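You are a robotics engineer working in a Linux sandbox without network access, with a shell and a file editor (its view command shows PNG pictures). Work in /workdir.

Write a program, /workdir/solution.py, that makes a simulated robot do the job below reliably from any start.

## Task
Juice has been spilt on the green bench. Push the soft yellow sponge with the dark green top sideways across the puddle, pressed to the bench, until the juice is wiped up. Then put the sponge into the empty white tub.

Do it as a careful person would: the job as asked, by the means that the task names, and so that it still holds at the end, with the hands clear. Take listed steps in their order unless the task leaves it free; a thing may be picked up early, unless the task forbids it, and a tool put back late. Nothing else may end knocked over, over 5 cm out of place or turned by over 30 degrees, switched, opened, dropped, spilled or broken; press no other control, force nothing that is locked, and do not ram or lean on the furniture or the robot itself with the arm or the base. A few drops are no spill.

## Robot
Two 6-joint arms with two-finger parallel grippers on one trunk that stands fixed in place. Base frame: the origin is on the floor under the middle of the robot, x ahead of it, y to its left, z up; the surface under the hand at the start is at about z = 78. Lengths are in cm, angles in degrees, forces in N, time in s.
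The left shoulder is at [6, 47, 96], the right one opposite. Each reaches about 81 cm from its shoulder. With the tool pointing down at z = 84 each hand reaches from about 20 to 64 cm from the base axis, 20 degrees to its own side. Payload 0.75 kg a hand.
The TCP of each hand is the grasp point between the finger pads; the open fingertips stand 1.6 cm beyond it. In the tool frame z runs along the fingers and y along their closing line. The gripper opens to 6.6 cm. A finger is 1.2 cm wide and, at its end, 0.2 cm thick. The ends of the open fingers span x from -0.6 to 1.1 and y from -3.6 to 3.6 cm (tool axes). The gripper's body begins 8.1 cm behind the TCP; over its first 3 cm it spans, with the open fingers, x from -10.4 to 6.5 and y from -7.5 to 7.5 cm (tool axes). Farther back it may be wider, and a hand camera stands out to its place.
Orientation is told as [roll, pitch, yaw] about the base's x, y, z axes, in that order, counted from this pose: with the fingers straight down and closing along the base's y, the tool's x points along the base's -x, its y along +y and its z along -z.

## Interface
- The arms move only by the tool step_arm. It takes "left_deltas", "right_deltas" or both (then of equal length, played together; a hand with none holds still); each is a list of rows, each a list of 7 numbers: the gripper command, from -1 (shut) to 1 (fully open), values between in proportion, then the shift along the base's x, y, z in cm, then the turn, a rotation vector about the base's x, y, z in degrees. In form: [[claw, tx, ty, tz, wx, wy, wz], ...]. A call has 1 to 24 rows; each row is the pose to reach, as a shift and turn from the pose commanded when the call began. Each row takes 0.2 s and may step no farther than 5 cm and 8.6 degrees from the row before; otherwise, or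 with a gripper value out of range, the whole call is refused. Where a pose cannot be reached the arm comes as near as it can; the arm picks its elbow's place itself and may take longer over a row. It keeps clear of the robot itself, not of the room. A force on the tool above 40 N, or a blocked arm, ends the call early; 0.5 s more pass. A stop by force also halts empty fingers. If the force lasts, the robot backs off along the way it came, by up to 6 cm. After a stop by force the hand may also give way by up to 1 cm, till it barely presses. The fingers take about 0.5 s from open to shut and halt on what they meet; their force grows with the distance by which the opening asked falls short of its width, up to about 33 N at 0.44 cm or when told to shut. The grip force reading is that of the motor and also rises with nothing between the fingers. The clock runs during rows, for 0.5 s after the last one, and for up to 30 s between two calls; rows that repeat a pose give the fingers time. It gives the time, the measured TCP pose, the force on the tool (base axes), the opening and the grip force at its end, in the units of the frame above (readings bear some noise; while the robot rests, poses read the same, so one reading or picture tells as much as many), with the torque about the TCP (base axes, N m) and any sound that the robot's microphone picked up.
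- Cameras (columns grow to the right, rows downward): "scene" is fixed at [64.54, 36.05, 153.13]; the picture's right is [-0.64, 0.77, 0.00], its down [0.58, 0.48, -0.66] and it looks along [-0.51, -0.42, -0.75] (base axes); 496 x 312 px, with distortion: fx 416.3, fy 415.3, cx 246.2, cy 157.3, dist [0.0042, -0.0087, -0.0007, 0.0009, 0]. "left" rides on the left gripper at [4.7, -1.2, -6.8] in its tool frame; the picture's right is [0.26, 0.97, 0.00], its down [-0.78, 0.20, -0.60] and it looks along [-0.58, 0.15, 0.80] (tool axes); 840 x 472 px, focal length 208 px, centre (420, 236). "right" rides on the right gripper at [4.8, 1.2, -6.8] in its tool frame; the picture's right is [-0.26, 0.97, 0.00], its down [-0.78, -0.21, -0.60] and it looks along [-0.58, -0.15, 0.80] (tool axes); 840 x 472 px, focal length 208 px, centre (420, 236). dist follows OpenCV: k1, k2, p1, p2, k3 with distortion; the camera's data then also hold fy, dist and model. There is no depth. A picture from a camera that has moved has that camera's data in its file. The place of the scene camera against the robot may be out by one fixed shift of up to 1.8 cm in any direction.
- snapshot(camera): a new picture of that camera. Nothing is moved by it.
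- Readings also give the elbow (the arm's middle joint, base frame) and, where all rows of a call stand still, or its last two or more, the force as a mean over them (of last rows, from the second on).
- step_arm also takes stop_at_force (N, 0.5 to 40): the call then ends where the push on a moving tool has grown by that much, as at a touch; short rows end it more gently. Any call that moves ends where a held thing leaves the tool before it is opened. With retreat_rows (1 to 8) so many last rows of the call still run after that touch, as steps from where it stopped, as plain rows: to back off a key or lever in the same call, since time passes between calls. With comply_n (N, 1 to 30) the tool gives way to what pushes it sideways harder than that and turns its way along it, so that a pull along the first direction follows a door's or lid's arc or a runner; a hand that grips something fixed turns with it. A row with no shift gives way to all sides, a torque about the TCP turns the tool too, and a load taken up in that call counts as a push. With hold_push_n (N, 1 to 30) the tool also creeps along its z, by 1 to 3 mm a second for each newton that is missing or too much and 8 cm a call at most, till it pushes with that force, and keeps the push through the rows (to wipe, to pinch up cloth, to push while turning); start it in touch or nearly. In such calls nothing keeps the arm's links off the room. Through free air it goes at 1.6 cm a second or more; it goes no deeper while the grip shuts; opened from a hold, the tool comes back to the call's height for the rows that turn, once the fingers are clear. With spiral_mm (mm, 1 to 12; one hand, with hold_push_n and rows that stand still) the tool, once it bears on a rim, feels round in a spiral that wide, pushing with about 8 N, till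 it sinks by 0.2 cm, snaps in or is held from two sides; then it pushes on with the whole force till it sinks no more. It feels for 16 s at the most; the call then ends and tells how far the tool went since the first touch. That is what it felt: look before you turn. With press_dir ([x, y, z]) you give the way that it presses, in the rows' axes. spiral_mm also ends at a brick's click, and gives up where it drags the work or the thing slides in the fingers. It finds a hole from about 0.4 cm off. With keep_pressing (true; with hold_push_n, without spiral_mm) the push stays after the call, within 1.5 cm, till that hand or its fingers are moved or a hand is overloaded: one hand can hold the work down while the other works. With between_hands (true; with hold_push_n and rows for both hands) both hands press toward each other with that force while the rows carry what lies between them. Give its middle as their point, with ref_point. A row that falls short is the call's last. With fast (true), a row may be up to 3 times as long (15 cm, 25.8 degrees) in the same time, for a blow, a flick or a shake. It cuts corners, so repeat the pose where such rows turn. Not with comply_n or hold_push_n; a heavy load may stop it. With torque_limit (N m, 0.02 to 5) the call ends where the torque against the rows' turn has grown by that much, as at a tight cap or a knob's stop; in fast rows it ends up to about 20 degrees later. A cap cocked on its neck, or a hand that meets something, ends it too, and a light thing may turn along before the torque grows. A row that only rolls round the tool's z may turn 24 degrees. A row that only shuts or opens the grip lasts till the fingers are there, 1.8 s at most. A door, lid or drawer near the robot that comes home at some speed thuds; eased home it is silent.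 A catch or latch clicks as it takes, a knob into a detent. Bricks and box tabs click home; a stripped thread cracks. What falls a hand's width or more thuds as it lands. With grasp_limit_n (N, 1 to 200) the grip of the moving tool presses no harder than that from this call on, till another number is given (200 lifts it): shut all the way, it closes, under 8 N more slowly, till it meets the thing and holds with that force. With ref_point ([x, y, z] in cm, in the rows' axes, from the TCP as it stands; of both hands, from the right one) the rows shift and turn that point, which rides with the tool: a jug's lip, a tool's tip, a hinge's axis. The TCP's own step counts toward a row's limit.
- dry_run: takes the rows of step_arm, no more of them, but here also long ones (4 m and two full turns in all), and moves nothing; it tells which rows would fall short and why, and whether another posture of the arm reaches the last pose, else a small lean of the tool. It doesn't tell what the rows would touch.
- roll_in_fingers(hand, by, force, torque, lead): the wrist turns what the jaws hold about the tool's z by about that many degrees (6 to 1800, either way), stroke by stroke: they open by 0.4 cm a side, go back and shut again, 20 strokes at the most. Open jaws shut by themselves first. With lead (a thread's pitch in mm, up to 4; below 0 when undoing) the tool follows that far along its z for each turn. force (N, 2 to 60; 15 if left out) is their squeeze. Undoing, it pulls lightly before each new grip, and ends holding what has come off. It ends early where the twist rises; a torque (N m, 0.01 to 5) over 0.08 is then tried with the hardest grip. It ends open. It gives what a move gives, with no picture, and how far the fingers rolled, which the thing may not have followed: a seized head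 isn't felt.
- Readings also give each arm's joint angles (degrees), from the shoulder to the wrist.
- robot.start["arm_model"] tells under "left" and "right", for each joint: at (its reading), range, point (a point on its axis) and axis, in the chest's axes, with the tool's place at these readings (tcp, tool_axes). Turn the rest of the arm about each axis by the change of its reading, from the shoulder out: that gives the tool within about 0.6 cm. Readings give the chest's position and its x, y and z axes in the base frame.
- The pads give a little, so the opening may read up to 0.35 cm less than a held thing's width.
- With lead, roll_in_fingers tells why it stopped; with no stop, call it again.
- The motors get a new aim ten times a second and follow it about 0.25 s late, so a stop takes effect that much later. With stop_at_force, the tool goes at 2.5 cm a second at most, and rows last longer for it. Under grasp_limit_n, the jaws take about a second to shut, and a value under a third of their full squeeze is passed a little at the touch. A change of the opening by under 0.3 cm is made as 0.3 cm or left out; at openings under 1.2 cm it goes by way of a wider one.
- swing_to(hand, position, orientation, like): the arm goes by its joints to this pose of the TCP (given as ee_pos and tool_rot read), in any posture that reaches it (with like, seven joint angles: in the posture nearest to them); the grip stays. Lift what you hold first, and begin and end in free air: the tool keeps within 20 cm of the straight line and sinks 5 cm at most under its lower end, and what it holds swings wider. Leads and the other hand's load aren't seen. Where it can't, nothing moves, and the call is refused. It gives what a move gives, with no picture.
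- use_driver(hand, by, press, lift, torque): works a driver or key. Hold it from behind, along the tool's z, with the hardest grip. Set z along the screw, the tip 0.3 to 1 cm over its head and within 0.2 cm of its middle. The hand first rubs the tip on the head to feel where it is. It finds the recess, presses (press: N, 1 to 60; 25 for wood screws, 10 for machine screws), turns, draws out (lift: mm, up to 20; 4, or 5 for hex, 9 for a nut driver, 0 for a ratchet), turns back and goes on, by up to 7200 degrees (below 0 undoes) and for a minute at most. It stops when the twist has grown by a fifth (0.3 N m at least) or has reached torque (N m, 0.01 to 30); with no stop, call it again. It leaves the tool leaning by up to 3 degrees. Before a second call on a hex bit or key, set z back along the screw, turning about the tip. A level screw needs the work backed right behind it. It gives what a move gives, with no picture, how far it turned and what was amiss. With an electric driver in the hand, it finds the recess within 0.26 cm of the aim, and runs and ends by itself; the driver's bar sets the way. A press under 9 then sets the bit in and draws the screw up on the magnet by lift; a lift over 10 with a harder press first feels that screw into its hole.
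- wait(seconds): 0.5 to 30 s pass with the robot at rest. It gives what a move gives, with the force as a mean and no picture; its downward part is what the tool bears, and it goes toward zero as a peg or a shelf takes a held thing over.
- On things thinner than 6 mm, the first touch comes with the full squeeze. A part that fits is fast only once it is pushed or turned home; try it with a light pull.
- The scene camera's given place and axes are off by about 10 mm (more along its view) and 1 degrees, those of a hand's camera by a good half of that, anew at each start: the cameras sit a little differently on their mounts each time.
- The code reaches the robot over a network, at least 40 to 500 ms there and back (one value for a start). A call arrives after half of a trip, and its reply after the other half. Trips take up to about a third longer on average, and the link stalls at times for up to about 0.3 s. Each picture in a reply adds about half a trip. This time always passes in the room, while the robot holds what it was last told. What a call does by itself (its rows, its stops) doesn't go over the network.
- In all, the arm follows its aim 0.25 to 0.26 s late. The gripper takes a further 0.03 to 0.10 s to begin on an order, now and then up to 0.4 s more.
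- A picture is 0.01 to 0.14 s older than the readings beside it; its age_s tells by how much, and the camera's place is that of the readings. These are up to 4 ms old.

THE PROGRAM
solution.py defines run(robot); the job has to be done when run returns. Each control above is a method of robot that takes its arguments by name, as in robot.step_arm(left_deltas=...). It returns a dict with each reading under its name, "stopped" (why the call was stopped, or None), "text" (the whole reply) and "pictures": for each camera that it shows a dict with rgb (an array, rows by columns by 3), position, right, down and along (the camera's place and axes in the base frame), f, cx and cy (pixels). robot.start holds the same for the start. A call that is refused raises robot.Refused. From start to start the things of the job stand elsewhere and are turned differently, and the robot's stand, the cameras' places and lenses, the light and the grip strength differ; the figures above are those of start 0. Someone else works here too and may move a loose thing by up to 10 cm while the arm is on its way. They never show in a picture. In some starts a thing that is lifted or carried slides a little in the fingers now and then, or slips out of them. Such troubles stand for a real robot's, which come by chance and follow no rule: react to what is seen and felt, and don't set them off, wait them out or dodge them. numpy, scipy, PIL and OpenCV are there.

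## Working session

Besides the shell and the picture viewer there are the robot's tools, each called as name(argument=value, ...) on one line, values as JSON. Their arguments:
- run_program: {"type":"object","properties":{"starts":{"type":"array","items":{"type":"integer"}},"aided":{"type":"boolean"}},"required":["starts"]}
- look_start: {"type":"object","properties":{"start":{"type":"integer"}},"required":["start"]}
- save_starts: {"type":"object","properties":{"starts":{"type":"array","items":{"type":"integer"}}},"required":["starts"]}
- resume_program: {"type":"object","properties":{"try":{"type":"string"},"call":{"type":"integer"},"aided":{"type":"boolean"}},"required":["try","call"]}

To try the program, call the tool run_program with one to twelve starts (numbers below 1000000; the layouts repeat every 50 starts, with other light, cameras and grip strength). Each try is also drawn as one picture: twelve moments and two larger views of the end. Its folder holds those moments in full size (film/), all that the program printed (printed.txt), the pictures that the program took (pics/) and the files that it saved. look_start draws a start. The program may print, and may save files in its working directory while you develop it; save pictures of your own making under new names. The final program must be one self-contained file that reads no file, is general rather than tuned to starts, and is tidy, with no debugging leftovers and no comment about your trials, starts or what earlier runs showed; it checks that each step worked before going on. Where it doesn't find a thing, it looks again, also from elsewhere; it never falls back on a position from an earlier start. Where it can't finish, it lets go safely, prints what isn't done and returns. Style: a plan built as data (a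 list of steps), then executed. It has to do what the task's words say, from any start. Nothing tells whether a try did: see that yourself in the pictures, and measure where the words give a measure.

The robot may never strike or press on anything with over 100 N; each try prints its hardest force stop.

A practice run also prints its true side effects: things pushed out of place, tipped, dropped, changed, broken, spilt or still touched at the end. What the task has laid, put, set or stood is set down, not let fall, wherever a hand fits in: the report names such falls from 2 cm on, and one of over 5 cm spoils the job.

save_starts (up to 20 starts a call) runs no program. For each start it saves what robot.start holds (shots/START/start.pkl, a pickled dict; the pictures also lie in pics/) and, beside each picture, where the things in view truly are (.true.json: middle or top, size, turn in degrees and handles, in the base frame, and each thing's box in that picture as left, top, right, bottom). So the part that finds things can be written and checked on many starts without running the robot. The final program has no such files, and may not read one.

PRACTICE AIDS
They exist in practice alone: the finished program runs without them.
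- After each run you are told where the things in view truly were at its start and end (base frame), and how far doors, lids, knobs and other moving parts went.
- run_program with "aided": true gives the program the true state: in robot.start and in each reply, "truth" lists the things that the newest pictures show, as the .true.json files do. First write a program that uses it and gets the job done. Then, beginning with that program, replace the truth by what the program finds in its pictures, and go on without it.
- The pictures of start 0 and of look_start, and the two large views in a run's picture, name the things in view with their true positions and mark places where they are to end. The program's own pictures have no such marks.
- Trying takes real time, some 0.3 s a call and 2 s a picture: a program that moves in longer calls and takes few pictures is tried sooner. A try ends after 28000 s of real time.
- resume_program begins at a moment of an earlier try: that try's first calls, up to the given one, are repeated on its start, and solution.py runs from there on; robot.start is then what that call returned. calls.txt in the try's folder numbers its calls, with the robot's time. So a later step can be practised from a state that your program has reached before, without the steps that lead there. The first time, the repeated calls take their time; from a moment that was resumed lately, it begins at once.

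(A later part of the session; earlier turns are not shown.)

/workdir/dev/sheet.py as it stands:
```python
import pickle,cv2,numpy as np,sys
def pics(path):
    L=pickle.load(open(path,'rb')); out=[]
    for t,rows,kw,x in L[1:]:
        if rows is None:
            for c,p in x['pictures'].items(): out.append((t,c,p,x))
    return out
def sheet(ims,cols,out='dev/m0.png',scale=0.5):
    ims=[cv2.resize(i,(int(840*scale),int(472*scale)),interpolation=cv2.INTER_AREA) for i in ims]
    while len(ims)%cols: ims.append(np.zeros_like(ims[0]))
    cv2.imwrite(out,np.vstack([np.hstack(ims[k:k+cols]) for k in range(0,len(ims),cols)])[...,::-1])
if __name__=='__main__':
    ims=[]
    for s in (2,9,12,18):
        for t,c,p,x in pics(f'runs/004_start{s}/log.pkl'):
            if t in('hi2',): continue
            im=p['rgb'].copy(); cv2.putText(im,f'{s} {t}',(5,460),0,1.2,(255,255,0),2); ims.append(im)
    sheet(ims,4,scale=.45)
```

```bash
cd /workdir && cat src/b_move.py
```

```text
# ---------------------------------------------------------------- moving

JOINTS = [0, 1, 3, 4, 5, 6]     # the readings' third joint is fixed
SLACK = np.array([0.15, 0.8, 0.45, 0.3, 0.3, 0.2])   # how far friction keeps each joint behind its aim
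WRIST_LENGTH = 20.0
WRIST_REACH = 58.0              # from the shoulder, with the elbow still bent
CAMERA_PLACE = np.array([4.8, 0.0, -6.8])
LEANS = np.arange(0.0, 39.0, 2.0)
LOOK_Z = BENCH_Z + 20
TRAVEL_Z = BENCH_Z + 12         # the open fingers pass over the things on the bench
MOST_ROWS = 20
FIRST_DOUBT, LATER_DOUBT = np.array([4.0, 4.0, 0.6]), np.array([1.5, 1.5, 0.3])   # of a hand's tilt and height


class Hand:
    """One arm. It is sent to true poses; what it has learnt about its own errors is taken off."""

    def __init__(self, robot, side, readings):
        self.robot, self.side, self.readings = robot, side, readings
        model, chest = robot.start["arm_model"][side], np.array(robot.start["chest position"])
        self.model_angles = np.array(model["at"])[JOINTS]
        self.model_points = np.array(model["point"])[JOINTS] + chest
        self.model_axes = np.array(model["axis"])[JOINTS]
        self.model_tool = np.array(model["tcp"]) + chest, np.array(model["tool_axes"]).T
        self.shoulder = self.model_points[1]
        self.opening = FULL_OPENING
        self.drag = np.zeros(6)                 # the side, -1 to 1, on which each joint's slack is taken up
        self.mount, self.mount_shifts = np.zeros(3), []
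        self.tilt, self.rise, self.doubt = np.zeros(2), 0.0, FIRST_DOUBT
        self.view(robot.start["pictures"][side])

    def read(self, name):
        return self.readings[f"{self.side}_{name}"]

    def read_tool(self):
        axes = Rotation.from_euler("xyz", self.read("tool_rot"), degrees=True).as_matrix() @ TOOL_DOWN
        return np.array(self.read("ee_pos")), axes

    def azimuth(self, point):
        return bearing(point[:2] - self.shoulder[:2])

    def error(self, point, tilt=None):
        """The turn from the read to the true tool. It goes round with the arm."""
        tilt, azimuth = self.tilt if tilt is None else tilt, self.azimuth(point)
        return turn(np.r_[tilt[0] * heading(azimuth) + tilt[1] * heading(azimuth + 90), 0])

    @property
    def pose(self):
        tcp, axes = self.read_tool()
        yaw, roll, pitch = Rotation.from_matrix(self.error(tcp) @ axes @ TOOL_DOWN).as_euler("ZXY", degrees=True)
        return make_pose(tcp, tcp[2] + self.rise, self.azimuth(tcp) + wrap(yaw - self.azimuth(tcp)), -pitch, roll)

    @property
    def holds(self):
        return self.opening < FULL_OPENING and self.read("gripper_force") > 1.0

    def reaches(self, pose, spare=0.0):
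        lean, roll = heading(pose[4]), heading(pose[5])
        fingers = np.r_[lean[1] * heading(pose[3]) + lean[0] * roll[1] * heading(pose[3] + 90), -lean[0] * roll[0]]
        wrist = pose[:3] - WRIST_LENGTH * fingers
        return np.linalg.norm(wrist - self.shoulder) < WRIST_REACH - spare

    def pose_along(self, xy, z, yaw, leans=LEANS, spare=0.0):
        """The most upright pose within reach that heads outward along the line of this yaw, or None."""
        yaw = self.azimuth(xy) + wrap(yaw - self.azimuth(xy), 180)
        poses = (make_pose(xy, z, yaw, lean) for lean in leans)
        return next((pose for pose in poses if self.reaches(pose, spare)), None)

    def pose_to_see(self, xy, z=LOOK_Z):
        """A pose from which this bench point shows clear of the fingers, or None."""
        yaw = self.azimuth(xy)
        for lean in LEANS:
            camera = tool_axes(make_pose(xy, z, yaw, lean)) @ CAMERA_PLACE
            ahead = (z + camera[2] - BENCH_Z) * np.tan(np.radians(lean + 8))
            pose = make_pose(xy - camera[:2] - ahead * heading(yaw), z, yaw, lean)
            if self.reaches(pose):
                return pose
        return None

    def view(self, picture=None):
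        view = View(picture or self.robot.snapshot(camera=self.side)["pictures"][self.side], self)
        if self.opening == FULL_OPENING and view.tcp[2] > BENCH_Z + 6 and len(self.mount_shifts) < 7:
            shift = view.mount_shift()
            if shift is not None:
                self.mount_shifts.append(shift)
                self.mount = np.median(self.mount_shifts, 0)
        return view

    def learn(self, sighting):
        """Take over the tilt and height errors from a thing whose outline was well seen."""
        change = np.r_[sighting.tilt - self.tilt, sighting.rise - self.rise]
        if sighting.coverage < 0.7 or not self.mount_shifts:
            return
        if (np.abs(change) < 2 * self.doubt).all():
            self.tilt, self.rise, self.doubt = sighting.tilt, sighting.rise, LATER_DOUBT
        else:
            self.doubt = FIRST_DOUBT

    def kinematics(self, angles):
        """The tool's place and axes at these joint angles, and its Jacobian per degree."""
        axes, origin, joints = np.eye(3), np.zeros(3), []
        for point, axis, change in zip(self.model_points, self.model_axes, angles - self.model_angles):
            joints.append((axes @ point + origin, axes @ axis))
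            turned = axes @ turn(axis * change)
            axes, origin = turned, origin + (axes - turned) @ point
        tcp = axes @ self.model_tool[0] + origin
        points, directions = map(np.array, zip(*joints))
        return tcp, axes @ self.model_tool[1], np.c_[np.radians(np.cross(directions, tcp - points)), directions].T

    def joints_for(self, tcp, axes, angles):
        weight = np.array([1, 1, 1, 0.35, 0.35, 0.35])
        for _ in range(4):
            at, at_axes, jacobian = self.kinematics(angles)
            weighted, miss = weight[:, None] * jacobian, weight * np.r_[tcp - at, turn_between(at_axes, axes)]
            angles = angles + np.linalg.solve(weighted.T @ weighted + 1e-3 * np.eye(6), weighted.T @ miss)
        return angles, jacobian

    def aims(self, poses, in_air):
        """What to command for the poses. In free air, each aim leads the joints by their slack."""
        angles, aims = np.array(self.read("joint angles"))[JOINTS], []
        for pose in poses:
            tcp, axes = pose[:3] - [0, 0, self.rise], self.error(pose).T @ tool_axes(pose)
            reached, jacobian = self.joints_for(tcp, axes, angles)
            if aims and in_air:
                self.drag += (np.sign(reached - angles) - self.drag) * np.minimum(1, np.abs(reached - angles) / 0.3)
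            angles, lead = reached, jacobian @ (SLACK * self.drag)
            aim = tcp + lead[:3], turn(lead[3:]) @ axes
            if aims:
                shift, swing = aim[0] - aims[-1][0], turn_between(aims[-1][1], aim[1])
                if np.linalg.norm(shift) > 4.9 or np.linalg.norm(swing) > 8.5:
                    aims.append((aim[0] - shift / 2, turn(-swing / 2) @ aim[1]))
            aims.append(aim)
        return aims

    def follow(self, waypoints, step=3.0, **options):
        """Go through the poses, by rows of at most this step."""
        for _ in range(5):
            poses = [self.pose]
            for goal in waypoints:
                change = goal - poses[-1]
                rows = max(np.linalg.norm(change[:3]) / step, np.linalg.norm(change[3:]) / min(7, 4 * step))
                poses += list(np.linspace(poses[-1], goal, max(1, int(np.ceil(rows))) + 1)[1:])
            aims = self.aims(poses, in_air=not options)
            batches = (aims[first:first + 1 + MOST_ROWS] for first in range(0, len(aims) - 1, MOST_ROWS))
            if all(self.send([np.r_[tcp - start[0], turn_between(start[1], axes)] for tcp, axes in rest], **options)
                   for start, *rest in batches):
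                return
            if not self.holds:
                raise Trouble(f"the sponge slipped out of the {self.side} hand")
            passed = np.linalg.norm((np.array(poses) - self.pose) * [1, 1, 1, 0.2, 0.2, 0.2], axis=1).argmin()
            waypoints = poses[passed + 1:] or poses[-1:]
        raise Trouble(f"the sponge keeps sliding in the {self.side} hand")

    def go(self, pose, tolerance=1.5, step=3.0, via=()):
        self.follow([*via, pose], step)
        for _ in range(2):
            if np.linalg.norm(self.pose[:3] - pose[:3]) > tolerance:
                self.follow([pose], step)
        if np.linalg.norm(self.pose[:3] - pose[:3]) > tolerance + 1.5:
            raise Trouble(f"the {self.side} hand did not get where it was sent")

    def above(self, pose, z):
        """The pose at this height, drawn toward the shoulder as far as the reach demands."""
        pose = at_height(pose, z)
        while not self.reaches(pose, -1.0):
            pose[:2] -= 0.5 * heading(self.azimuth(pose))
        return pose

    def lift(self, z, step=2.0):
        self.go(self.above(self.pose, z), step=step)

    def travel(self, pose, tolerance=1.5):
        """Go to a pose over the things on the bench."""
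        here = self.pose
        far = np.linalg.norm(pose[:2] - here[:2]) > 3 or abs(pose[3] - here[3]) > 20
        self.go(pose, tolerance, via=[self.above(end, TRAVEL_Z) for end in (here, pose) if far and end[2] < TRAVEL_Z])

    def set_opening(self, opening):
        """On the soft sponge, the opening sets the squeeze."""
        openings = np.linspace(self.opening, opening, 4)[1:]
        self.opening = opening
        for _ in range(3):
            if self.send([np.zeros(6)] * len(openings), openings):
                return
            openings = [opening] * 2

    def send(self, moves, openings=None, **options):
        """Run the rows. False if they ended because the sponge gave in the fingers, which it may do without leaving."""
        openings = [self.opening] * len(moves) if openings is None else openings
        rows = [[float(2 * opening / FULL_OPENING - 1), *map(float, move)] for opening, move in zip(openings, moves)]
        try:
            reply = self.robot.step_arm(**{f"{self.side}_deltas": rows}, **options)
        except self.robot.Refused as refusal:
            raise Trouble(f"a move was refused ({refusal})") from refusal
        self.readings.update(reply)
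        if reply["stopped"]:
            self.drag[:] = 0
            if "held thing" not in reply["stopped"]:
                raise Trouble(f"a move was stopped ({reply['stopped']})")
        return not reply["stopped"]
```

```bash
cd /workdir && cat src/c_job.py
```

```text
# ---------------------------------------------------------------- the bench

class BenchMap:
    """Which parts of the bench have been seen to be free."""

    def __init__(self):
        self.bare, self.spill, self.tub = np.zeros((3, *GRID.shape[:2]), bool)
        self.distances = np.zeros(self.bare.shape)

    def add_view(self, view):
        camera, _ = view.camera()
        near = np.linalg.norm(GRID - camera[:2], axis=-1) < min(24, 1.4 * (camera[2] - BENCH_Z))
        veiled = grow(view.robot | view.green | view.yellow, 4)
        self.bare |= near & (view.from_above(view.bench) > 0.5)
        self.bare &= ~without_specks(near & (view.from_above(~view.bench & ~veiled) > 0.5))
        self.measure()

    def add_thing(self, shape, seen):
        """The sponge stands on free bench. The tub is drawn in, since its walls mirror the bench's colour."""
        distance = shape.distance(GRID, seen.xy, seen.yaw)
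        if shape is SPONGE:
            self.bare |= distance < 1.5
        else:
            self.tub = distance < 0.5
        self.measure()

    def add_spill(self, outline):
        cells = np.int32(np.round((outline - GRID[0, 0]) / CELL))[:, ::-1]
        self.spill |= grow(cv2.fillConvexPoly(np.zeros(self.spill.shape, np.uint8), cv2.convexHull(cells), 1), 3)
        self.measure()

    def measure(self):
        taken = without_specks(~(self.bare | self.spill)) | self.tub
        self.distances = CELL * (distance_transform_edt(~taken) - distance_transform_edt(taken))

    def room(self, points):
        """How far the points are from anything in the way."""
        return cell_values(self.distances, points)

    def room_for_hand(self, points, yaw, opening):
        """The same for the sponge and the fingers' flanks, with the TCP at the points."""
        flank = opening / 2 + 2.7
        corners = [(along, across) for along in (-4.3, -2, 2, 4.3) for across in (-3, 0, 3)] + [(0, -flank), (0, flank)]
        return self.room(np.asarray(points)[..., None, :] + np.array(corners) @ frame(yaw)).min(-1)

    def free_stretch(self, line, yaw, opening):
        """The ends of the part of a line of points on which the held sponge meets nothing."""
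        room = self.room_for_hand(line, yaw, opening)
        best = np.argmax(np.minimum(room, 1.0) - 0.01 * np.linalg.norm(line - line.mean(0), axis=1))
        stops = np.r_[-1, np.flatnonzero(room < min(0.7, room[best] - 0.5)), len(line)]
        return line[[stops[stops < best].max() + 1, stops[stops > best].min() - 1]]

    def detour(self, start, goal):
        """The point by way of which a low carry keeps farthest from other things."""
        ways = (start + goal) / 2 + np.mgrid[-10:11:2, -10:11:2].reshape(2, -1).T
        paths = np.concatenate([np.linspace(start, ways, 12), np.linspace(ways, goal, 12)])
        steps = np.linalg.norm(np.diff(paths, axis=0), axis=-1)
        return ways[(steps * (1 + (7.5 - self.room(paths[1:])).clip(0) ** 2)).sum(0).argmin()]


# ---------------------------------------------------------------- the job

HOVER_Z = BENCH_Z + SPONGE.top + FINGER_TIP + 2.2
GRIP_DEPTH = 2.1                # of the fingertips under the sponge's top
GRIP_OPENING = 3.8
GRIP_SETBACK = 0.9              # from the sponge's middle toward the end by which the fingers leave it
# One finger's way in: its gap to the sponge's side, its depth, and the roll that keeps the other finger high.
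ENTRY = [(0.8, -1.2, 20), (0.8, 0.3, 18), (0.5, 0.9, 16), (-0.1, 0.9, 14), (-0.4, 0.9, 10), (-1.0, 0.9, 0)]
CARRY_LIFT, TUB_LIFT = 3.0, TUB.top + 2.0
TIPS_IN_TUB = 2.2               # the least height at which the fingers can open inside the tub's rim
PRESS = dict(hold_push_n=5.0, press_dir=[0, 0, -1])
RUN_OUT = 4.8                   # of a stroke beyond the juice
DROPS = 0.6                     # cm² of juice that count as wiped up


class Job:
    def __init__(self, robot):
        self.robot = robot
        readings = dict(robot.start)
        self.hands = {side: Hand(robot, side, readings) for side in ("left", "right")}
        self.roles = dict(self.hands)
        self.middle = np.array([self.hands["left"].shoulder[0] + 30, 0.0])
        self.bench = BenchMap()
        self.seen = {}          # the latest sighting of each shape
        self.site = None        # where the puddle lay
        self.juice = None       # outline points of the juice as last seen
        self.held_at = None     # the hand's pose when it took the sponge off the bench
        self.stowed = False     # whether the sponge was last seen in the tub

    def sponge_is_out(self):
        return not self.stowed

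    # looking

    def look(self, hand):
        """The map is drawn by the wiping hand alone, so that it shares that hand's errors."""
        view = hand.view()
        if hand.side == "right":
            self.bench.add_view(view)
        return view

    def sight(self, hand, shape):
        view = self.look(hand)
        seen = view.find(shape)
        print("DBG sight", shape.name, seen)
        if seen and np.linalg.norm(seen.xy - view.tcp[:2]) < 8:
            hand.learn(seen)
        return seen

    def note(self, shape, seen):
        self.seen[shape] = seen
        self.bench.add_thing(shape, seen)

    def guesses(self, hand, spot, last=None):
        """Places to look at: the last known one, what each camera suggests, then all within reach."""
        if last:
            yield last.xy
        for camera in (hand.side, "scene", *(side for side in self.hands if side != hand.side)):
            found = spot(View(self.robot.snapshot(camera=camera)["pictures"][camera], self.hands.get(camera)))
            if found:
                yield found.xy
        for radius, azimuth in ((42, 45), (56, 55), (56, 35), (40, 20), (64, 48)):
            yield hand.shoulder[:2] + radius * heading(-np.sign(hand.shoulder[1]) * azimuth)

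    def search(self, hand, name, guesses, spot):
        """Look at each guess from above, and follow up what shows there until it is right under the camera."""
        for guess in guesses:
            for _ in range(3):
                pose = hand.pose_to_see(guess)
                if pose is None:
                    break
                hand.travel(pose)
                found = spot()
                if not found:
                    break
                if np.linalg.norm(found.xy - guess) < 3 and found.whole:
                    return found
                guess = found.xy
        raise Trouble(f"the {name} was not found")

    def locate(self, hand, shape):
        guesses = self.guesses(hand, lambda view: view.find(shape), self.seen.get(shape))
        self.note(shape, self.search(hand, shape.name, guesses, lambda: self.sight(hand, shape)))

    def find_sponge(self, hand):
        self.locate(hand, SPONGE)

    def find_tub(self, hand):
        self.locate(hand, TUB)

    def watch_tub(self):
        """See from where the hands are whether the tub has been moved."""
        for hand in self.hands.values():
            seen = hand.view().find(TUB)
            print("DBG watch", hand.side, seen)
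            if seen and seen.whole:
                if not seen.agrees(self.seen[TUB], 1.5, 8):
                    self.note(TUB, seen)
                return

    def look_into_tub(self, hand):
        self.find_tub(hand)
        tub, view = self.seen[TUB], hand.view()
        distance = TUB.distance(GRID, tub.xy, tub.yaw)
        inside = view.area(view.green | view.yellow, TUB.top, distance < -1.0)
        on_rim = view.area(view.green | view.yellow, TUB.top, np.abs(distance + 0.5) < 0.3)
        print("DBG in tub", inside, on_rim)
        self.stowed = inside > 18 and on_rim < 2

    def check_stowed(self, hand):
        self.look_into_tub(hand)
        if not self.stowed:
            raise Trouble("the sponge does not lie in the tub")

    def survey_middle(self, hand):
        hand.travel(hand.pose_to_see(self.middle))
        self.look(hand)

    def find_juice(self, hand):
        puddle = self.search(hand, "puddle", self.guesses(hand, View.puddle), lambda: self.look(hand).puddle())
        self.site, self.juice = puddle.xy, puddle.outline
        self.bench.add_spill(puddle.outline)
        print("DBG puddle", puddle.xy, puddle.area)

    def check_dry(self, hand):
        hand.travel(hand.pose_to_see(self.site))
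        sponge = self.seen[SPONGE]
        patches = [patch for patch in hand.view().juice()
                   if np.linalg.norm(patch.xy - self.site) < 14 and self.bench.room([patch.xy])[0] > -0.5
                   and SPONGE.distance(patch.xy, sponge.xy, sponge.yaw) > 2]
        print("DBG left", [(patch.xy.round(1), round(patch.area, 2)) for patch in patches])
        if sum(patch.area for patch in patches) > DROPS:
            self.juice = np.concatenate([patch.outline for patch in patches])
            self.bench.add_spill(self.juice)
            raise Trouble("some juice is left")

    # taking and leaving the sponge

    def check_held(self, hand):
        if not hand.holds:
            raise Trouble(f"the sponge is not in the {hand.side} hand")

    def hover_over_sponge(self, hand):
        """Come close over the sponge and follow it until it lies still."""
        for _ in range(7):
            before, rise = self.seen[SPONGE], hand.rise
            poses = (hand.pose_along(before.xy, HOVER_Z, before.yaw, spare=spare) for spare in (2.5, 0.0))
            pose = next((pose for pose in poses if pose is not None), None)
            if pose is None:
                raise OutOfReach(f"the sponge is too far for the {hand.side} hand")
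            hand.travel(pose, 0.7)
            seen = self.sight(hand, SPONGE)
            if not seen:
                break
            self.note(SPONGE, seen)
            if seen.whole and seen.agrees(before, 0.5, 4) and abs(seen.rise - rise) < 0.3:
                return make_pose(seen.xy, HOVER_Z, pose[3] + wrap(seen.yaw - pose[3], 180), pose[4])
        raise Trouble("the sponge did not stay under the hand")

    def take_sponge(self, hand):
        """The sponge only just fits the jaws: one finger goes down beside it and nudges it under the other."""
        hover = shifted(self.hover_over_sponge(hand), -GRIP_SETBACK)

        def finger_at(side, gap, depth, roll):
            beside = shifted(hover, 0, side * (FULL_OPENING / 2 + gap))
            return tip_pose(beside[:2], SPONGE.top - depth, hover[3], hover[4], -side * roll, side)

        def merit(side):
            pose = finger_at(side, *ENTRY[0])
            room = min(3.0, self.bench.room([shifted(hover, 0, 7 * side)[:2]])[0])
            return room + 9 * hand.reaches(pose) - 0.5 * side * np.sin(np.radians(hand.azimuth(pose) - pose[3]))

        side = max((-1, 1), key=merit)
        hand.go(finger_at(side, *ENTRY[0]), 0.6)
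        for stage in ENTRY[1:]:
            hand.follow([finger_at(side, *stage)], step=0.4)
        if not self.straddles_sponge(hand):
            hand.follow([finger_at(side, *stage) for stage in ENTRY[-2:1:-1]], step=0.5)
            raise Trouble("the fingers did not get round the sponge")
        hand.go(finger_at(side, ENTRY[-1][0], GRIP_DEPTH, 0), 0.4, step=0.5)
        self.held_at = hand.pose
        print("DBG held_at", self.held_at, hand.tilt, hand.rise)
        hand.set_opening(GRIP_OPENING)
        self.check_held(hand)
        hand.lift(self.held_at[2] + CARRY_LIFT)
        self.check_held(hand)

    def straddles_sponge(self, hand):
        """Whether the sponge lies flat and midway between the open fingers."""
        seen, here = hand.view().find(SPONGE), hand.pose
        print("DBG entry", seen and (frame(here[3]) @ (seen.xy - here[:2]), seen.coverage, seen.rise - hand.rise, wrap(seen.yaw - here[3], 180)))
        return bool(seen and seen.coverage > 0.6 and abs(seen.rise - hand.rise) < 0.75
                    and abs((seen.xy - here[:2]) @ heading(here[3] + 90)) < 0.65)

    def is_past_sponge(self, hand):
        view, here = hand.view(), hand.pose
        between = (np.abs((GRID - here[:2]) @ frame(here[3]).T) < [0.75, 2.0]).all(-1)
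        print("DBG between", view.area(view.green, SPONGE.top, between))
        return view.area(view.green, SPONGE.top, between) < 1.5

    def let_go(self, hand):
        """The sponge clings to fingers that rise beside it, so they first leave it lengthwise."""
        hand.set_opening(FULL_OPENING)
        start = hand.pose
        if start[2] < HOVER_Z - 1.5:
            low = make_pose(start[:2], min(start[2], BENCH_Z + TIPS_IN_TUB + FINGER_TIP), *start[3:5])
            for path in ([shifted(start, -5.5)], [shifted(low, -5.5), shifted(low, 6)], [shifted(low, -6.5)]):
                hand.follow(path, step=0.6)
                if self.is_past_sponge(hand):
                    break
        hand.lift(max(start[2], HOVER_Z + 1), step=0.8)

    def carry_low(self, hand, pose):
        """Take the sponge over a pose on the bench, by a way on which it could not fall far."""
        here, tub = hand.pose, self.seen[TUB]
        at_tub = TUB.distance(here[:2], tub.xy, tub.yaw) < 0 or here[2] > self.held_at[2] + TUB.top
        start, goal = (hand.above(end, self.held_at[2] + (TUB_LIFT if at_tub else CARRY_LIFT)) for end in (here, pose))
        way = (start + goal) / 2
        way[:2] = self.bench.detour(start[:2], goal[:2])
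        hand.go(goal, 1.0, step=2.0, via=[start, way])
        self.check_held(hand)

    def set_down(self, hand, pose):
        self.carry_low(hand, pose)
        hand.go(at_height(pose, self.held_at[2] + 0.1), 0.6, step=0.8)
        self.note(SPONGE, Sighting(shifted(pose, GRIP_SETBACK)[:2], pose[3], 0.0, hand.tilt, hand.rise))
        self.let_go(hand)

    def hand_over(self, hand, taker):
        """Set the sponge down beside the puddle's place, where the taker can get it upright and with room to spare."""
        spots = GRID[::2, ::2].reshape(-1, 2)
        spots = spots[(self.bench.room(spots) > 2.5) & (np.linalg.norm(spots - self.middle, axis=1) < 20)]
        options = []
        for yaw in range(0, 180, 15):
            for xy, room in zip(spots, self.bench.room_for_hand(spots, yaw, FULL_OPENING)):
                mine = hand.pose_along(xy, HOVER_Z, yaw, self.held_at[4] + LEANS[:5:2]) if room > -0.5 else None
                theirs = None if mine is None else taker.pose_along(xy, HOVER_Z, yaw, LEANS[:15:2], spare=2.5)
                if theirs is not None:
                    awkward = 0.06 * theirs[4] + 0.005 * abs(theirs[3] - taker.azimuth(xy)) + 0.1 * mine[4]
                    hiding = max(0, 12 - np.linalg.norm(xy - self.site))
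                    options.append((min(room, 3.0) - awkward - 0.3 * hiding, mine))
        if not options:
            raise Trouble("there is no free place that both hands reach")
        print("DBG relay", max(options, key=lambda option: option[0]))
        self.set_down(hand, max(options, key=lambda option: option[0])[1])

    # wiping

    def lanes(self, yaw):
        """Lines of points across the juice: through its middle, then from its far edge to its near one."""
        spread = self.juice @ frame(yaw).T
        low, high = spread.min(0), spread.max(0)
        reach = max(1.0, (high[0] - low[0]) / 2 - 1.8)
        offsets = np.r_[0, np.linspace(reach, -reach, 1 + int(np.ceil(reach / 2.5)))]
        across = np.arange(low[1] - RUN_OUT, high[1] + RUN_OUT, CELL)
        lanes = (low[0] + high[0]) / 2 + offsets - GRIP_SETBACK
        return [np.c_[np.full(len(across), lane), across] @ frame(yaw) for lane in lanes]

    def wipe(self, hand):
        """Press the sponge on the bench beside the juice and push it across, to and fro."""
        yaw, z = hand.azimuth(self.juice.mean(0)), self.held_at[2]
        lanes = self.lanes(yaw)
        lean = next((lean for lean in LEANS if all(hand.reaches(make_pose(point, z, yaw, lean))
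                                                   for lane in lanes for point in lane[[0, -1]])), LEANS[-1])
        self.watch_tub()
        ends = self.bench.free_stretch(lanes[0], yaw, hand.opening)
        run_up = np.linalg.norm(ends - lanes[0].mean(0), axis=1)
        start = make_pose(ends[int(run_up[1] > run_up[0] + 1)], z, yaw, lean)
        self.carry_low(hand, start)
        self.look(hand)
        hand.go(start, 1.0, step=0.8)
        hand.send([np.zeros(6)] * 6, **PRESS)
        for lane in lanes:
            self.watch_tub()
            here = hand.pose
            ends = sorted(self.bench.free_stretch(lane, yaw, hand.opening), key=lambda end: np.linalg.norm(end - here[:2]))
            print("DBG stroke", np.array(ends).ravel(), yaw, lean)
            hand.follow([make_pose(end, here[2], yaw, lean) for end in ends], step=1.0, **PRESS)
            self.check_held(hand)
        hand.lift(z + CARRY_LIFT)

    # putting away

    def share_out(self):
        """The right hand takes the sponge to the tub if it easily can, otherwise the left one."""
        self.watch_tub()
        tub = self.seen[TUB]
        easy = self.hands["right"].pose_along(tub.xy, TRAVEL_Z, tub.yaw, LEANS[:4], spare=2.5) is not None
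        self.roles["stowing"], self.roles["idle"] = (self.hands[side] for side in ("left", "right")[::-1 if easy else 1])

    def over_tub(self, hand):
        """The pose in which the fingers are to open in the tub."""
        tub = self.seen[TUB]
        pose = hand.pose_along(tub.xy, TRAVEL_Z, tub.yaw, LEANS[LEANS > self.held_at[4] - 5])
        if pose is None:
            raise Trouble(f"the tub is too far for the {hand.side} hand")
        return tip_pose(tub.xy, TIPS_IN_TUB, pose[3], pose[4])

    def put_in_tub(self, hand):
        """Hold the sponge over the tub until that is seen to stand still, then lower it in."""
        clear = self.held_at[2] + TUB_LIFT
        hand.lift(clear)
        asides = [0.0, 0.0, 6.0, -6.0]
        for _ in range(9):
            hand.go(shifted(at_height(self.over_tub(hand), clear), 0, asides[0]), 1.0, step=2.0)
            self.check_held(hand)
            before, seen = self.seen[TUB], hand.view().find(TUB)
            print("DBG tub", asides[0], seen)
            if not seen:
                asides.append(asides.pop(0))
                continue
            self.note(TUB, seen)
            if seen.agrees(before, 0.8, 6):
                break
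        else:
            raise Trouble("the tub was not seen to stand still")
        pose = self.over_tub(hand)
        hand.go(at_height(pose, clear - 1), 0.5, step=1.0)
        hand.go(pose, 0.4, step=0.8)
        self.note(SPONGE, Sighting(pose[:2], pose[3], 0.0, hand.tilt, hand.rise))
        self.let_go(hand)

    def park(self, hand):
        yaw = -45 * np.sign(hand.shoulder[1])
        hand.travel(make_pose(hand.shoulder[:2] + 34 * heading(yaw), LOOK_Z + 2, yaw), 2.5)

    def free_hands(self):
        """Set down whatever is held, and lift the hands clear."""
        for hand in self.hands.values():
            try:
                if hand.holds:
                    self.set_down(hand, self.held_at)
            except Trouble as trouble:
                print(f"While setting the sponge down, {trouble}.")
            try:
                if hand.opening < FULL_OPENING or hand.pose[2] < HOVER_Z - 1.5:
                    self.let_go(hand)
            except Trouble as trouble:
                print(f"While letting go, {trouble}.")


# ---------------------------------------------------------------- the plan

@dataclass(frozen=True)
class Step:
    name: str
    action: object
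    hands: tuple                # sides or roles
    again_from: str = None      # the step to go back to if this one fails, if not itself
    needed: object = None       # a test of whether there is anything to do


RETAKE, RESTOW = "find the sponge", "choose the hand for the tub"
PLAN = [
    Step("clear the right hand", Job.park, ("right",)),
    Step("find the tub", Job.find_tub, ("left",)),
    Step("clear the left hand", Job.park, ("left",)),
    Step("look for free bench", Job.survey_middle, ("right",)),
    Step("find the juice", Job.find_juice, ("right",)),
    Step(RETAKE, Job.find_sponge, ("right",)),
    Step("take the sponge", Job.take_sponge, ("right",), RETAKE),
    Step("wipe the juice up", Job.wipe, ("right",), RETAKE),
    Step("see which hand is to take over", Job.share_out, (), RETAKE),
    Step("set the sponge down", Job.hand_over, ("right", "stowing"), RETAKE),
    Step("check that the bench is dry", Job.check_dry, ("right",), RETAKE),
    Step(RESTOW, Job.share_out, ()),
    Step("clear the other hand", Job.park, ("idle",), RESTOW),
    Step("look into the tub", Job.look_into_tub, ("stowing",), RESTOW),
    Step("find the sponge again", Job.find_sponge, ("stowing",), RESTOW, Job.sponge_is_out),
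    Step("take the sponge up", Job.take_sponge, ("stowing",), RESTOW, Job.sponge_is_out),
    Step("put the sponge into the tub", Job.put_in_tub, ("stowing",), RESTOW, Job.sponge_is_out),
    Step("check that the sponge is in the tub", Job.check_stowed, ("stowing",), RESTOW),
    Step("withdraw", Job.park, ("stowing",)),
]
SETBACKS = 10


def fetch_plan(side, again_from):
    """The other hand brings the sponge within reach of the hand on this side."""
    other = "left" if side == "right" else "right"
    return [
        Step("make way", Job.park, (side,), again_from),
        Step("find the sponge with the other hand", Job.find_sponge, (other,), again_from),
        Step("take the sponge with the other hand", Job.take_sponge, (other,), again_from),
        Step("bring the sponge within reach", Job.hand_over, (other, side), again_from),
        Step("make way again", Job.park, (other,), again_from),
    ]


def run(robot):
    job, steps, setbacks = Job(robot), list(PLAN), 0
    while steps:
        step = steps[0]
        hands = [job.roles[role] for role in step.hands]
        try:
            if not step.needed or step.needed(job):
                print("DBG step", step.name)
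                step.action(job, *hands)
            steps.pop(0)
        except Trouble as trouble:
            print(f"Could not {step.name}: {trouble}.")
            job.free_hands()
            setbacks += 1
            if setbacks > SETBACKS:
                print("Giving up. Not done: " + "; ".join(each.name for each in steps) + ".")
                return
            again_from = step.again_from or step.name
            steps = PLAN[[each.name for each in PLAN].index(again_from):]
            if isinstance(trouble, OutOfReach):
                steps = fetch_plan(hands[0].side, again_from) + steps
    print("The juice is wiped up and the sponge is in the tub.")
```

```bash
cd /workdir && cat dev/replay.py dev/build.py dev/pics.py dev/dbg.sh dev/tr.sh; ls; ls runs 2>/dev/null; ls dev
```

```text
# replays the pictures of a run through the current perception: python3 dev/replay.py run [side]
import sys,pickle,numpy as np,cv2
np.set_printoptions(suppress=True,linewidth=200,precision=2)
G={}; exec(''.join(open(f'/workdir/src/{n}.py').read()+'\n' for n in('a_see','b_move','c_job')),G)
class R: pass
def load(run):
    L=pickle.load(open(f'/workdir/runs/{run}/log.pkl','rb')); r=R(); r.start=L[0][3]; rd=dict(r.start); H={s:G['Hand'](r,s,rd) for s in('left','right')}
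    for tag,k,n,x in L[1:]:
        if k is not None:
            rd.update(x)
            for s in H:
                if s+'_deltas' in k: H[s].opening=round((k[s+'_deltas'][-1][0]+1)*3.3,3)
            continue
        for c,p in x['pictures'].items():
            yield tag,n,c,H.get(c),dict(p,rgb=cv2.imdecode(p['rgb'],1)),{t['name']:t for t in x.get('truth') or []}
if __name__=='__main__':
    for tag,n,c,h,p,T in load(sys.argv[1]):
        if h is None or (len(sys.argv)>2 and c!=sys.argv[2]): continue
        v=h.view(p)
        for sh,name in((G['SPONGE'],'sponge'),(G['TUB'],'spare tub')):
            s=v.find(sh)
            if s: 
                near=np.linalg.norm(s.xy-v.tcp[:2])<8
                print(n,c[0],name[:6],'tcp',v.tcp,'err',s.xy-T[name]['centre'][:2] if name in T else s.xy,'yaw %.0f cov %.2f'%(s.yaw,s.coverage),'tilt',s.tilt,'rise %.2f'%s.rise,'mount',h.mount)
                if near and h.opening==6.6: h.learn(s)
"""python3 dev/build.py [debug] [extra.py]: joins src/* into solution.py"""
import sys,re
src=''.join(open(f'/workdir/src/{n}.py').read().rstrip('\n')+'\n\n\n' for n in('a_see','b_move','c_job')).rstrip('\n')+'\n'
if 'debug' in sys.argv:
    for x in sys.argv[2:]: src+='\n\n'+open(x).read()
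    src+='\n\n'+open('/workdir/dev/wrap.py').read()
else:
    src=''.join(l for l in src.splitlines(True) if 'print("DBG' not in l)
open('/workdir/solution.py','w').write(src); compile(src,'solution.py','exec'); print(len(src.splitlines()),'lines')
import sys,pickle,cv2,numpy as np
sys.path.insert(0,'/workdir/dev')
from sheet import sheet
def snaps(run):
    out={}
    for t,k,n,x in pickle.load(open(f'/workdir/runs/{run}/log.pkl','rb'))[1:]:
        if k is None:
            for c,p in x['pictures'].items(): out[n]=cv2.imdecode(p['rgb'],1)
    return out
if __name__=='__main__':
    # pics.py cols scale run:n,n,... run:...
    ims=[]
    for a in sys.argv[3:]:
        run,ns=a.split(':'); S=snaps(run)
        for n in (S if ns=='all' else ns.split(',')):
            if str(n).startswith('f'):
                import glob; im=cv2.imread(glob.glob(f'/workdir/runs/{run}/film/{int(n[1:]):02d}_*')[0])[...,::-1].copy()
            else: im=S[int(n)].copy()
            cv2.putText(im,f'{run} {n}',(5,im.shape[0]-10),0,1.0,(255,255,0),2); ims.append(im)
    sheet(ims,int(sys.argv[1]),scale=float(sys.argv[2]))
#!/bin/bash
# dev/dbg.sh run... : the debug lines of runs
for r in "$@"; do echo "== $r"; grep -v "^  #\|^      true\|DBG step\|DBG sight\|DBG watch" /workdir/runs/$r/trace.txt | sed -e 's/Sighting(xy=array/S/g; s/np.float64//g; s/array//g; s/\(\.[0-9][0-9]\)[0-9]*/\1/g; s/, / /g; s/  */ /g; s/^DBG //; s/coverage/cov/' | cut -c1-${W:-130} | tr '\n' ';'; echo; grep -h "stopped\|reach" /workdir/runs/$r/trace.txt | grep "^  #" | grep -v "d\[0. 0. 0.\].*held thing" | sed 's/the commanded pose.*//' | cut -c1-230; done
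#!/bin/bash
# dev/tr.sh run [from [to]]: the trace, without repeated truth lines
awk '/true sponge/{if($0==ls)next; ls=$0} /true tub/{if($0==lt)next; lt=$0} /snap/{printf "%s", $0; print ""; next} {print}' /workdir/runs/$1/trace.txt | sed -e 's/Sighting(xy=array/S/g; s/np.float64//g; s/array//g; s/\(\.[0-9][0-9]\)[0-9]*/\1/g; s/, / /g; s/  */ /g; s/the commanded pose is now the measured one//' | awk -v a="${2:-^}" -v b="${3:-NEVERMATCH}" '$0~a{p=1} p&&$0~b{exit} p' | cut -c1-${W:-190}
dev
pics
runs
shots
solution.py
src
start0
002_start0
003_start0
004_start1
004_start12
004_start13
004_start18
004_start2
004_start5
004_start7
004_start9
005_start0
005_start12
005_start18
005_start7
006_start0
006_start1
006_start11
006_start13
006_start18
006_start2
006_start3
006_start6
007_start0
007_start1
007_start13
007_start18
008_start0
008_start1
008_start13
008_start3
009_start0
009_start1
009_start13
009_start3
010_start0
010_start1
010_start3
011_start0
011_start12
011_start3
011_start7
build.py
col.py
dbg.sh
dims.py
dims2.py
ed.py
err.py
fake.py
kin.py
lst.py
m0.png
m1.png
pics.py
pud.py
pud2.py
replay.py
sheet.py
src_v1
tr.sh
tsee.py
tsee2.py
vis0.py
vis1.py
wrap.py
x_entry.py
x_snag.py
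x_tub.py
```

```bash
cd /workdir && cat dev/wrap.py; cat dev/ed.py; dev/dbg.sh 011_start12; grep -n "entry" runs/011_start12/trace.txt | head -20
```

```text
import pickle, builtins, traceback
np.set_printoptions(suppress=True, linewidth=220, precision=2)
_run, _LOG, _OUT, _TAG = run, [], [], ['start']
def print(*a):
    s=' '.join(str(x) for x in a)
    if s.startswith('DBG step'): _TAG[0]=s[9:]
    _OUT.append(s)
    if not s.startswith('DBG'): builtins.print(s)
class _Proxy:
    def __init__(s, r): s.r=r; s.start=r.start; s.Refused=r.Refused; s.n=0
    def _truth(s,x):
        for t in x.get('truth') or []:
            if t['name']=='sponge': _OUT.append('      true sponge %s top %s corners %s'%(t['centre'],t.get('top_z'),t.get('corners')))
            if t['name']=='spare tub': _OUT.append('      true tub %s yaw %s'%(t['centre'],t.get('yaw')))
    def snapshot(s, camera):
        x=s.r.snapshot(camera=camera); s.n+=1
        y=dict(x); y['pictures']={c:dict(p,rgb=cv2.imencode('.png',p['rgb'])[1]) for c,p in x['pictures'].items()}
        _LOG.append((_TAG[0],None,s.n,y)); _OUT.append('  #%d snap %s'%(s.n,camera)); s._truth(x); return x
    def wait(s, seconds):
        x=s.r.wait(seconds=seconds); s.n+=1; _LOG.append((_TAG[0],{},s.n,x)); _OUT.append('  #%d wait'%s.n); return x
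    def step_arm(s, **k):
        x=s.r.step_arm(**k); s.n+=1; _LOG.append((_TAG[0],k,s.n,x)); h='left' if 'left_deltas' in k else 'right'; rows=k[h+'_deltas']
        t=[l for l in x['text'].split('\n') if 'reach' in l or 'sound' in l or 'heard' in l]
        _OUT.append('  #%d t%.1f %s n%d d%s -> %s rot %s F %s w %.2f g %.1f %s %s %s'%(s.n,x['clock'],h[0],len(rows),np.array(rows[-1][1:4]),x[h+'_ee_pos'],x[h+'_tool_rot'],x[h+'_force'],x[h+'_grip_width'],x[h+'_gripper_force'],'P' if 'hold_push_n' in k else '',x['stopped'] or '',' '.join(t)[:200]))
        s._truth(x); return x
def run(robot):
    _LOG.append(('start',None,0,robot.start)); p=_Proxy(robot); p._truth(robot.start)
    try: _run(p)
    except Exception: print(traceback.format_exc())
    finally:
        pickle.dump(_LOG,open('log.pkl','wb')); open('trace.txt','w').write('\n'.join(_OUT)+'\n')
def edit(p,*pairs):
    s=open(p).read()
    for a,b in pairs:
        if isinstance(a,tuple):
            i=s.index(a[0]); j=s.index(a[1],i); s=s[:i]+b+s[j:]
        else:
            assert s.count(a)==1,(s.count(a),a); s=s.replace(a,b)
    open(p,'w').write(s)
== 011_start12
puddle [50.23 -7.72] 42.52;entry (([1.03 0.05]) 0.86 (-0.04) (2.27));held_at [ 36.61 -32.96 80.72 27.36 0.1 0.31] [-2.71 -1.83] -0.11;stroke [ 55.17 -15. 47.19 -6.04] 41.67 10.0;stroke [ 49.31 -5.49 56.63 -13.71] 41.67 10.0;stroke [ 53.71 -16.3 44.4 -5.84] 41.67 10.0;relay ((0.35) ([ 39. -8. 85. 120. 0.1 0. ]));between 0.0;left [];in tub 0.0 0.0;entry (([-0.14 -1.7 ]) 0.44 (-0.27) (-88.86));Could not take the sponge up: the fingers did not get round the sponge.;between 0.0;in tub 0.0 0.0;entry (([ 1.57 -0.01]) 0.36 (-0.16) (-0.21));Could not take the sponge up: the fingers did not get round the sponge.;in tub 0.0 0.0;entry (([1.69 0.01]) 0.5 (-0.07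) (0.06));Could not take the sponge up: the fingers did not get round the sponge.;in tub 0.0 0.0;entry (([1.78 0.08]) 0.41 (-0.03) (4.86));Could not take the sponge up: the fingers did not get round the sponge.;in tub 0.0 0.0;entry (([1.52 1.32]) 0.44 (1.73) (85.99));Could not take the sponge up: the fingers did not get round the sponge.;between 0.0;in tub 0.0 0.0;entry (([ 0.16 -1.52]) 0.38 (0.12) (-86.49));Could not take the sponge up: the fingers did not get round the sponge.;between 4.66;between 5.56;between 0.0;in tub 0.0 0.0;Could not take the sponge up: a move was stopped (stopped in row 5 (left hand): the force on the tool passed its limit at 40 N (th;in tub 0.0 0.0;Could not find the sponge again: a move was stopped (stopped in row 1 (left hand): the force on the tool passed its limit at 40 N ;in tub 0.0 0.0;entry None;Could not take the sponge up: the fingers did not get round the sponge.;between 2.26;While letting go a move was stopped (stopped in row 7 (left hand): the force on the tool passed its limit at 40 N (the readings ar;in tub 0.0 0.0;entry None;Could not take the sponge up: the fingers did not get round the sponge.;between 2.60;between 2.50;between 0.0;in tub 0.0 0.0;Could not take the sponge up: the sponge is too far for the left hand.;Giving up. Not done: take the sponge up; put the sponge into the tub; check that the sponge is in the tub; withdraw.;
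  #43 t52.6 r n20 d[-7.79  2.87  0.07] -> [52.01, -14.31, 80.01] rot [0.5, -9.3, 39.6] F [-3.0, -1.2, 1.4] w 3.90 g 6.3 P stopped in row 17 (right hand): the held thing left the tool; 
  #210 t248.6 l n6 d[  2.84  -6.19 -13.32] -> [36.97, -13.38, 93.0] rot [-4.7, -35.3, -57.8] F [13.9, -29.4, -1.5] w 6.59 g 0.1  stopped in row 5 (left hand): the force on the tool passed its limit at 40 N (the readings are from a
  #219 t257.6 l n1 d[-1.78 -0.93 -0.13] -> [35.4, -7.08, 97.76] rot [-4.3, -22.6, -57.4] F [0.7, -3.2, 0.3] w 6.59 g 0.0  stopped in row 1 (left hand): the force on the tool passed its limit at 40 N (the readings are from after th
  #246 t291.2 l n7 d[ 2.04 -3.44 -0.28] -> [38.63, -16.11, 83.51] rot [-3.1, -33.0, -59.2] F [11.3, -21.4, -2.3] w 6.59 g 0.0  stopped in row 7 (left hand): the force on the tool passed its limit at 40 N (the readings are from aft
104:DBG entry (array([1.03, 0.05]), 0.8611111111111112, np.float64(-0.04100422884736994), np.float64(2.2799922353313065))
273:DBG entry (array([-0.14, -1.7 ]), 0.4444444444444444, np.float64(-0.27778325072033), np.float64(-88.86606558161964))
367:DBG entry (array([ 1.57, -0.01]), 0.3611111111111111, np.float64(-0.16635970018710677), np.float64(-0.21097616381860007))
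441:DBG entry (array([1.69, 0.01]), 0.5, np.float64(-0.07540928606473463), np.float64(0.06068645498828573))
515:DBG entry (array([1.78, 0.08]), 0.4166666666666667, np.float64(-0.033788023060370875), np.float64(4.8633850652261685))
592:DBG entry (array([1.52, 1.32]), 0.4444444444444444, np.float64(1.7347363883650373), np.float64(85.9987616506902))
682:DBG entry (array([ 0.16, -1.52]), 0.3888888888888889, np.float64(0.12854167342212208), np.float64(-86.49899646550054))
876:DBG entry None
970:DBG entry None
```

```bash
cd /workdir && W=170 dev/tr.sh 011_start12 "DBG relay" | grep -v "DBG step" | head -70
```

```text
DBG relay ((0.35) ([ 39. -8. 85. 120. 0.1 0. ]))
 #48 t62.0 r n13 d[-7.45 -1.37 -0.75] -> [39.09 -7.85 85.42] rot [4.3 -4.2 119.4] F [-2.2 -2.7 1.2] w 3.90 g 7.2 
 true sponge [38.4 -6.8 83.8] top 85.6 corners [[33.3 -5.5 82.5] [38.6 -12.0 82.7] [43.2 -8.3 85.1] [38.0 -1.4 84.9]]
 #49 t62.9 r n1 d[-0.15 -0.23 -2.11] -> [39.01 -7.95 83.83] rot [2.2 -1.8 120.4] F [2.0 2.2 5.2] w 3.90 g 6.8 
 true sponge [38.4 -6.9 82.3] top 84.1 corners [[33.2 -5.5 83.3] [38.7 -12.2 81.2] [43.2 -8.7 81.8] [37.8 -1.5 83.3]]
 #50 t64.3 r n4 d[-0.1 -0.09 -3.03] -> [38.88 -7.93 80.94] rot [2.9 -2.3 119.8] F [-0.4 1.2 7.1] w 3.90 g 7.5 
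 true sponge [38.2 -6.9 79.6] top 81.3 corners [[33.1 -5.6 79.7] [38.5 -12.1 78.4] [43.1 -8.2 79.8] [37.7 -1.5 80.9]]
 #51 t66.1 r n3 d[0. 0. 0.] -> [38.85 -8.0 80.63] rot [2.8 -2.5 119.7] F [1.5 3.2 4.5] w 6.59 g 0.0 
 true sponge [38.2 -7.0 79.6] top 81.2 corners [[33.0 -5.5 80.9] [38.8 -12.3 78.3] [43.4 -8.5 80.9] [37.7 -1.6 79.7]]
 #52 t68.8 r n10 d[ 3.11 -4.55 1.41] -> [41.43 -12.94 80.04] rot [3.5 -2.6 119.7] F [15.9 14.0 -5.4] w 6.59 g 0.1 
 true sponge [38.2 -7.2 79.6] top 81.2 corners [[33.2 -5.1 78.3] [38.1 -12.6 78.3] [43.1 -9.3 78.3] [38.3 -1.8 79.7]]
 #53 snap right
DBG between 0.0
 #54 t71.2 r n8 d[0.22 0.09 6.49] -> [41.61 -12.91 86.18] rot [3.4 -2.7 119.5] F [0.3 1.2 -8.4] w 6.59 g 0.1 
 #55 t74.7 r n14 d[ 6.47 3.52 10.48] -> [48.65 -9.11 98.67] rot [0.7 -6.8 41.7] F [-19.3 -17.8 -6.5] w 6.59 g 0.0 
 #56 snap right
DBG left []
 #57 snap left
DBG watch left S([45.64 6.8 ]) yaw=(6.41) coverage=0.77 tilt=([3.48 0.92]) rise=(0.28))
 #58 t77.5 r n8 d[-19.02 -14.01 2.26] -> [30.27 -22.94 100.59] rot [3.0 1.5 44.8] F [12.0 9.2 0.1] w 6.59 g 0.0 
 #59 t79.7 l n8 d[ 14.41 -16.34 -3.26] -> [44.28 7.22 97.1] rot [-3.4 -6.3 -45.7] F [-17.3 18.8 -6.3] w 6.59 g 0.1 
 #60 snap left
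DBG sight white tub S([44.72 6.34]) yaw=(6.37) coverage=0.94 tilt=([3.53 1.4 ]) rise=(0.14))
 #61 snap left
DBG in tub 0.0 0.0
 #62 t81.9 l n5 d[ -8.2 -10.63 0.79] -> [36.12 -3.47 97.19] rot [-3.7 -16.9 -58.1] F [-9.7 16.3 -4.0] w 6.59 g 0.0 
 #63 snap left
DBG sight sponge S([38.68 -7.82]) yaw=(124.73) coverage=1.0 tilt=([ 4. -0.72]) rise=(-0.56))
 #64 t83.8 l n5 d[ 2.3 -3.86 -12.96] -> [38.29 -7.33 85.29] rot [-4.0 -29.7 -53.3] F [1.9 -2.3 6.1] w 6.59 g 0.0 
 #65 t84.6 l n1 d[ 0.63 -0.64 0.06] -> [38.61 -7.87 84.76] rot [-4.4 -29.1 -53.2] F [-13.7 19.3 1.3] w 6.59 g 0.0 
 #66 snap left
DBG sight sponge S([38.38 -7.35]) yaw=(125.49) coverage=0.88 tilt=([3.53 0.55]) rise=(-0.42))
 #67 t85.8 l n1 d[-0.06 0.46 1.51] -> [38.66 -7.47 85.71] rot [-3.6 -26.6 -53.2] F [-10.6 18.0 -1.2] w 6.59 g 0.0 
 #68 snap left
DBG sight sponge S([38.4 -7.4]) yaw=(125.50) coverage=0.94 tilt=([3.89 0.41]) rise=(-0.39))
 #69 t87.3 l n3 d[-0.11 2.44 -0.06] -> [38.54 -5.16 84.14] rot [-25.7 -22.5 -43.1] F [14.4 -18.6 -5.9] w 6.59 g 0.0 
 true tub [44.6 6.7 80.7] yaw 4.0
 #70 t88.1 l n1 d[ 0.18 -0.09 1.14] -> [38.45 -5.07 84.99] rot [-27.0 -23.1 -42.9] F [16.0 -19.9 -6.5] w 6.59 g 0.0 
 #71 t89.6 l n4 d[-0.11 -0.08 -3.05] -> [38.89 -5.26 84.61] rot [-24.0 -25.2 -44.1] F [-0.8 2.6 3.9] w 6.59 g 0.0 
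 #72 t91.2 l n5 d[-0.57 -0.26 -1.56] -> [38.43 -5.66 83.36] rot [-21.9 -25.3 -45.5] F [-2.8 6.5 6.2] w 6.59 g 0.2 
 #73 t92.4 l n3 d[-0.7 -0.21 -0.5 ] -> [38.12 -5.77 83.03] rot [-19.5 -25.3 -46.3] F [2.9 -0.4 7.3] w 6.59 g 0.0 
 true sponge [38.2 -7.2 79.6] top 81.2 corners [[33.2 -5.1 80.9] [38.1 -12.6 80.9] [43.1 -9.3 78.3] [38.2 -1.8 78.3]]
 true tub [44.6 6.7 80.8] yaw 4.0
 #74 t93.6 l n3 d[-0.63 -0.52 -0.04] -> [37.13 -6.09 82.5] rot [-15.4 -24.6 -47.5] F [-5.5 9.7 5.1] w 6.59 g 0.0 
 true sponge [37.7 -7.5 79.6] top 81.2 corners [[32.6 -5.8 80.9] [38.0 -12.9 78.3] [42.8 -9.3 78.3] [37.3 -2.1 78.3]]
 true tub [44.5 6.7 80.7] yaw 3.0
 #75 t95.7 l n7 d[-0.36 -0.81 -0.12] -> [36.54 -6.84 82.04] rot [-4.5 -25.8 -52.7] F [-9.9 19.0 3.0] w 6.59 g 0.1 
 true sponge [37.3 -8.1 79.6] top 81.2 corners [[32.3 -6.1 80.9] [37.5 -13.4 80.9] [42.4 -10.0 79.7] [37.2 -2.7 78.3]]
 #76 snap left
DBG entry (([-0.14 -1.7 ]) 0.44 (-0.27) (-88.86))
 #77 t98.4 l n9 d[1.67 1.73 1.09] -> [37.3 -6.02 82.99] rot [-22.7 -23.9 -45.0] F [-6.5 1.5 2.0] w 6.52 g 0.1 
 true sponge [37.2 -7.9 80.1] top 82.2 corners [[32.2 -5.7 79.4] [36.7 -13.4 79.3] [42.2 -10.2 80.8] [37.7 -2.5 80.8]]
 true tub [45.0 7.2 80.7] yaw 3.0
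Could not take the sponge up: the fingers did not get round the sponge.
 #78 t99.8 l n3 d[0. 0. 0.] -> [37.55 -5.87 83.01] rot [-22.8 -23.9 -44.7] F [-5.4 0.2 2.0] w 6.55 g 0.1 
 true sponge [37.4 -7.9 80.1] top 82.2 corners [[32.4 -5.6 79.4] [36.8 -13.3 79.3] [42.4 -10.2 80.7] [37.9 -2.4 80.8]]
 true tub [45.2 7.4 80.7] yaw 4.0
 #79 t102.5 l n10 d[-2.95 4.27 0.96] -> [35.06 -1.24 83.03] rot [-22.0 -24.8 -45.2] F [11.7 -15.5 -2.3] w 6.59 g 0.0 
 true sponge [37.0 -7.3 79.6] top 81.2 corners [[32.5 -4.3 80.9] [36.0 -12.6 80.9] [41.5 -10.3 79.7] [38.1 -2.0 80.9]]
 true tub [43.0 11.7 80.7] yaw 1.0
 #80 snap left
DBG between 0.0
 #81 t104.3 l n5 d[ 0.16 -0.2 3.78] -> [35.01 -1.02 85.51] rot [-22.1 -23.3 -44.6] F [-0.4 -0.7 -10.1] w 6.59 g 0.2 
 #82 snap left
DBG watch left S([59.51 -5. ]) yaw=(8.72) coverage=0.33 tilt=([4.73 2.35]) rise=(-0.51))
 #83 snap right
DBG watch right None
 #84 t105.8 r n1 d[ 0.53 0.22 -1.55] -> [30.33 -22.95 99.98] rot [2.1 1.8 45.0] F [-0.5 -2.3 4.2] w 6.59 g 0.0 
 #85 t107.8 l n7 d[ 8.85 8.43 11.24] -> [44.13 6.93 99.39] rot [-4.2 -7.5 -46.6] F [-18.2 17.8 -7.5] w 6.59 g 0.1 
 #86 snap left
```

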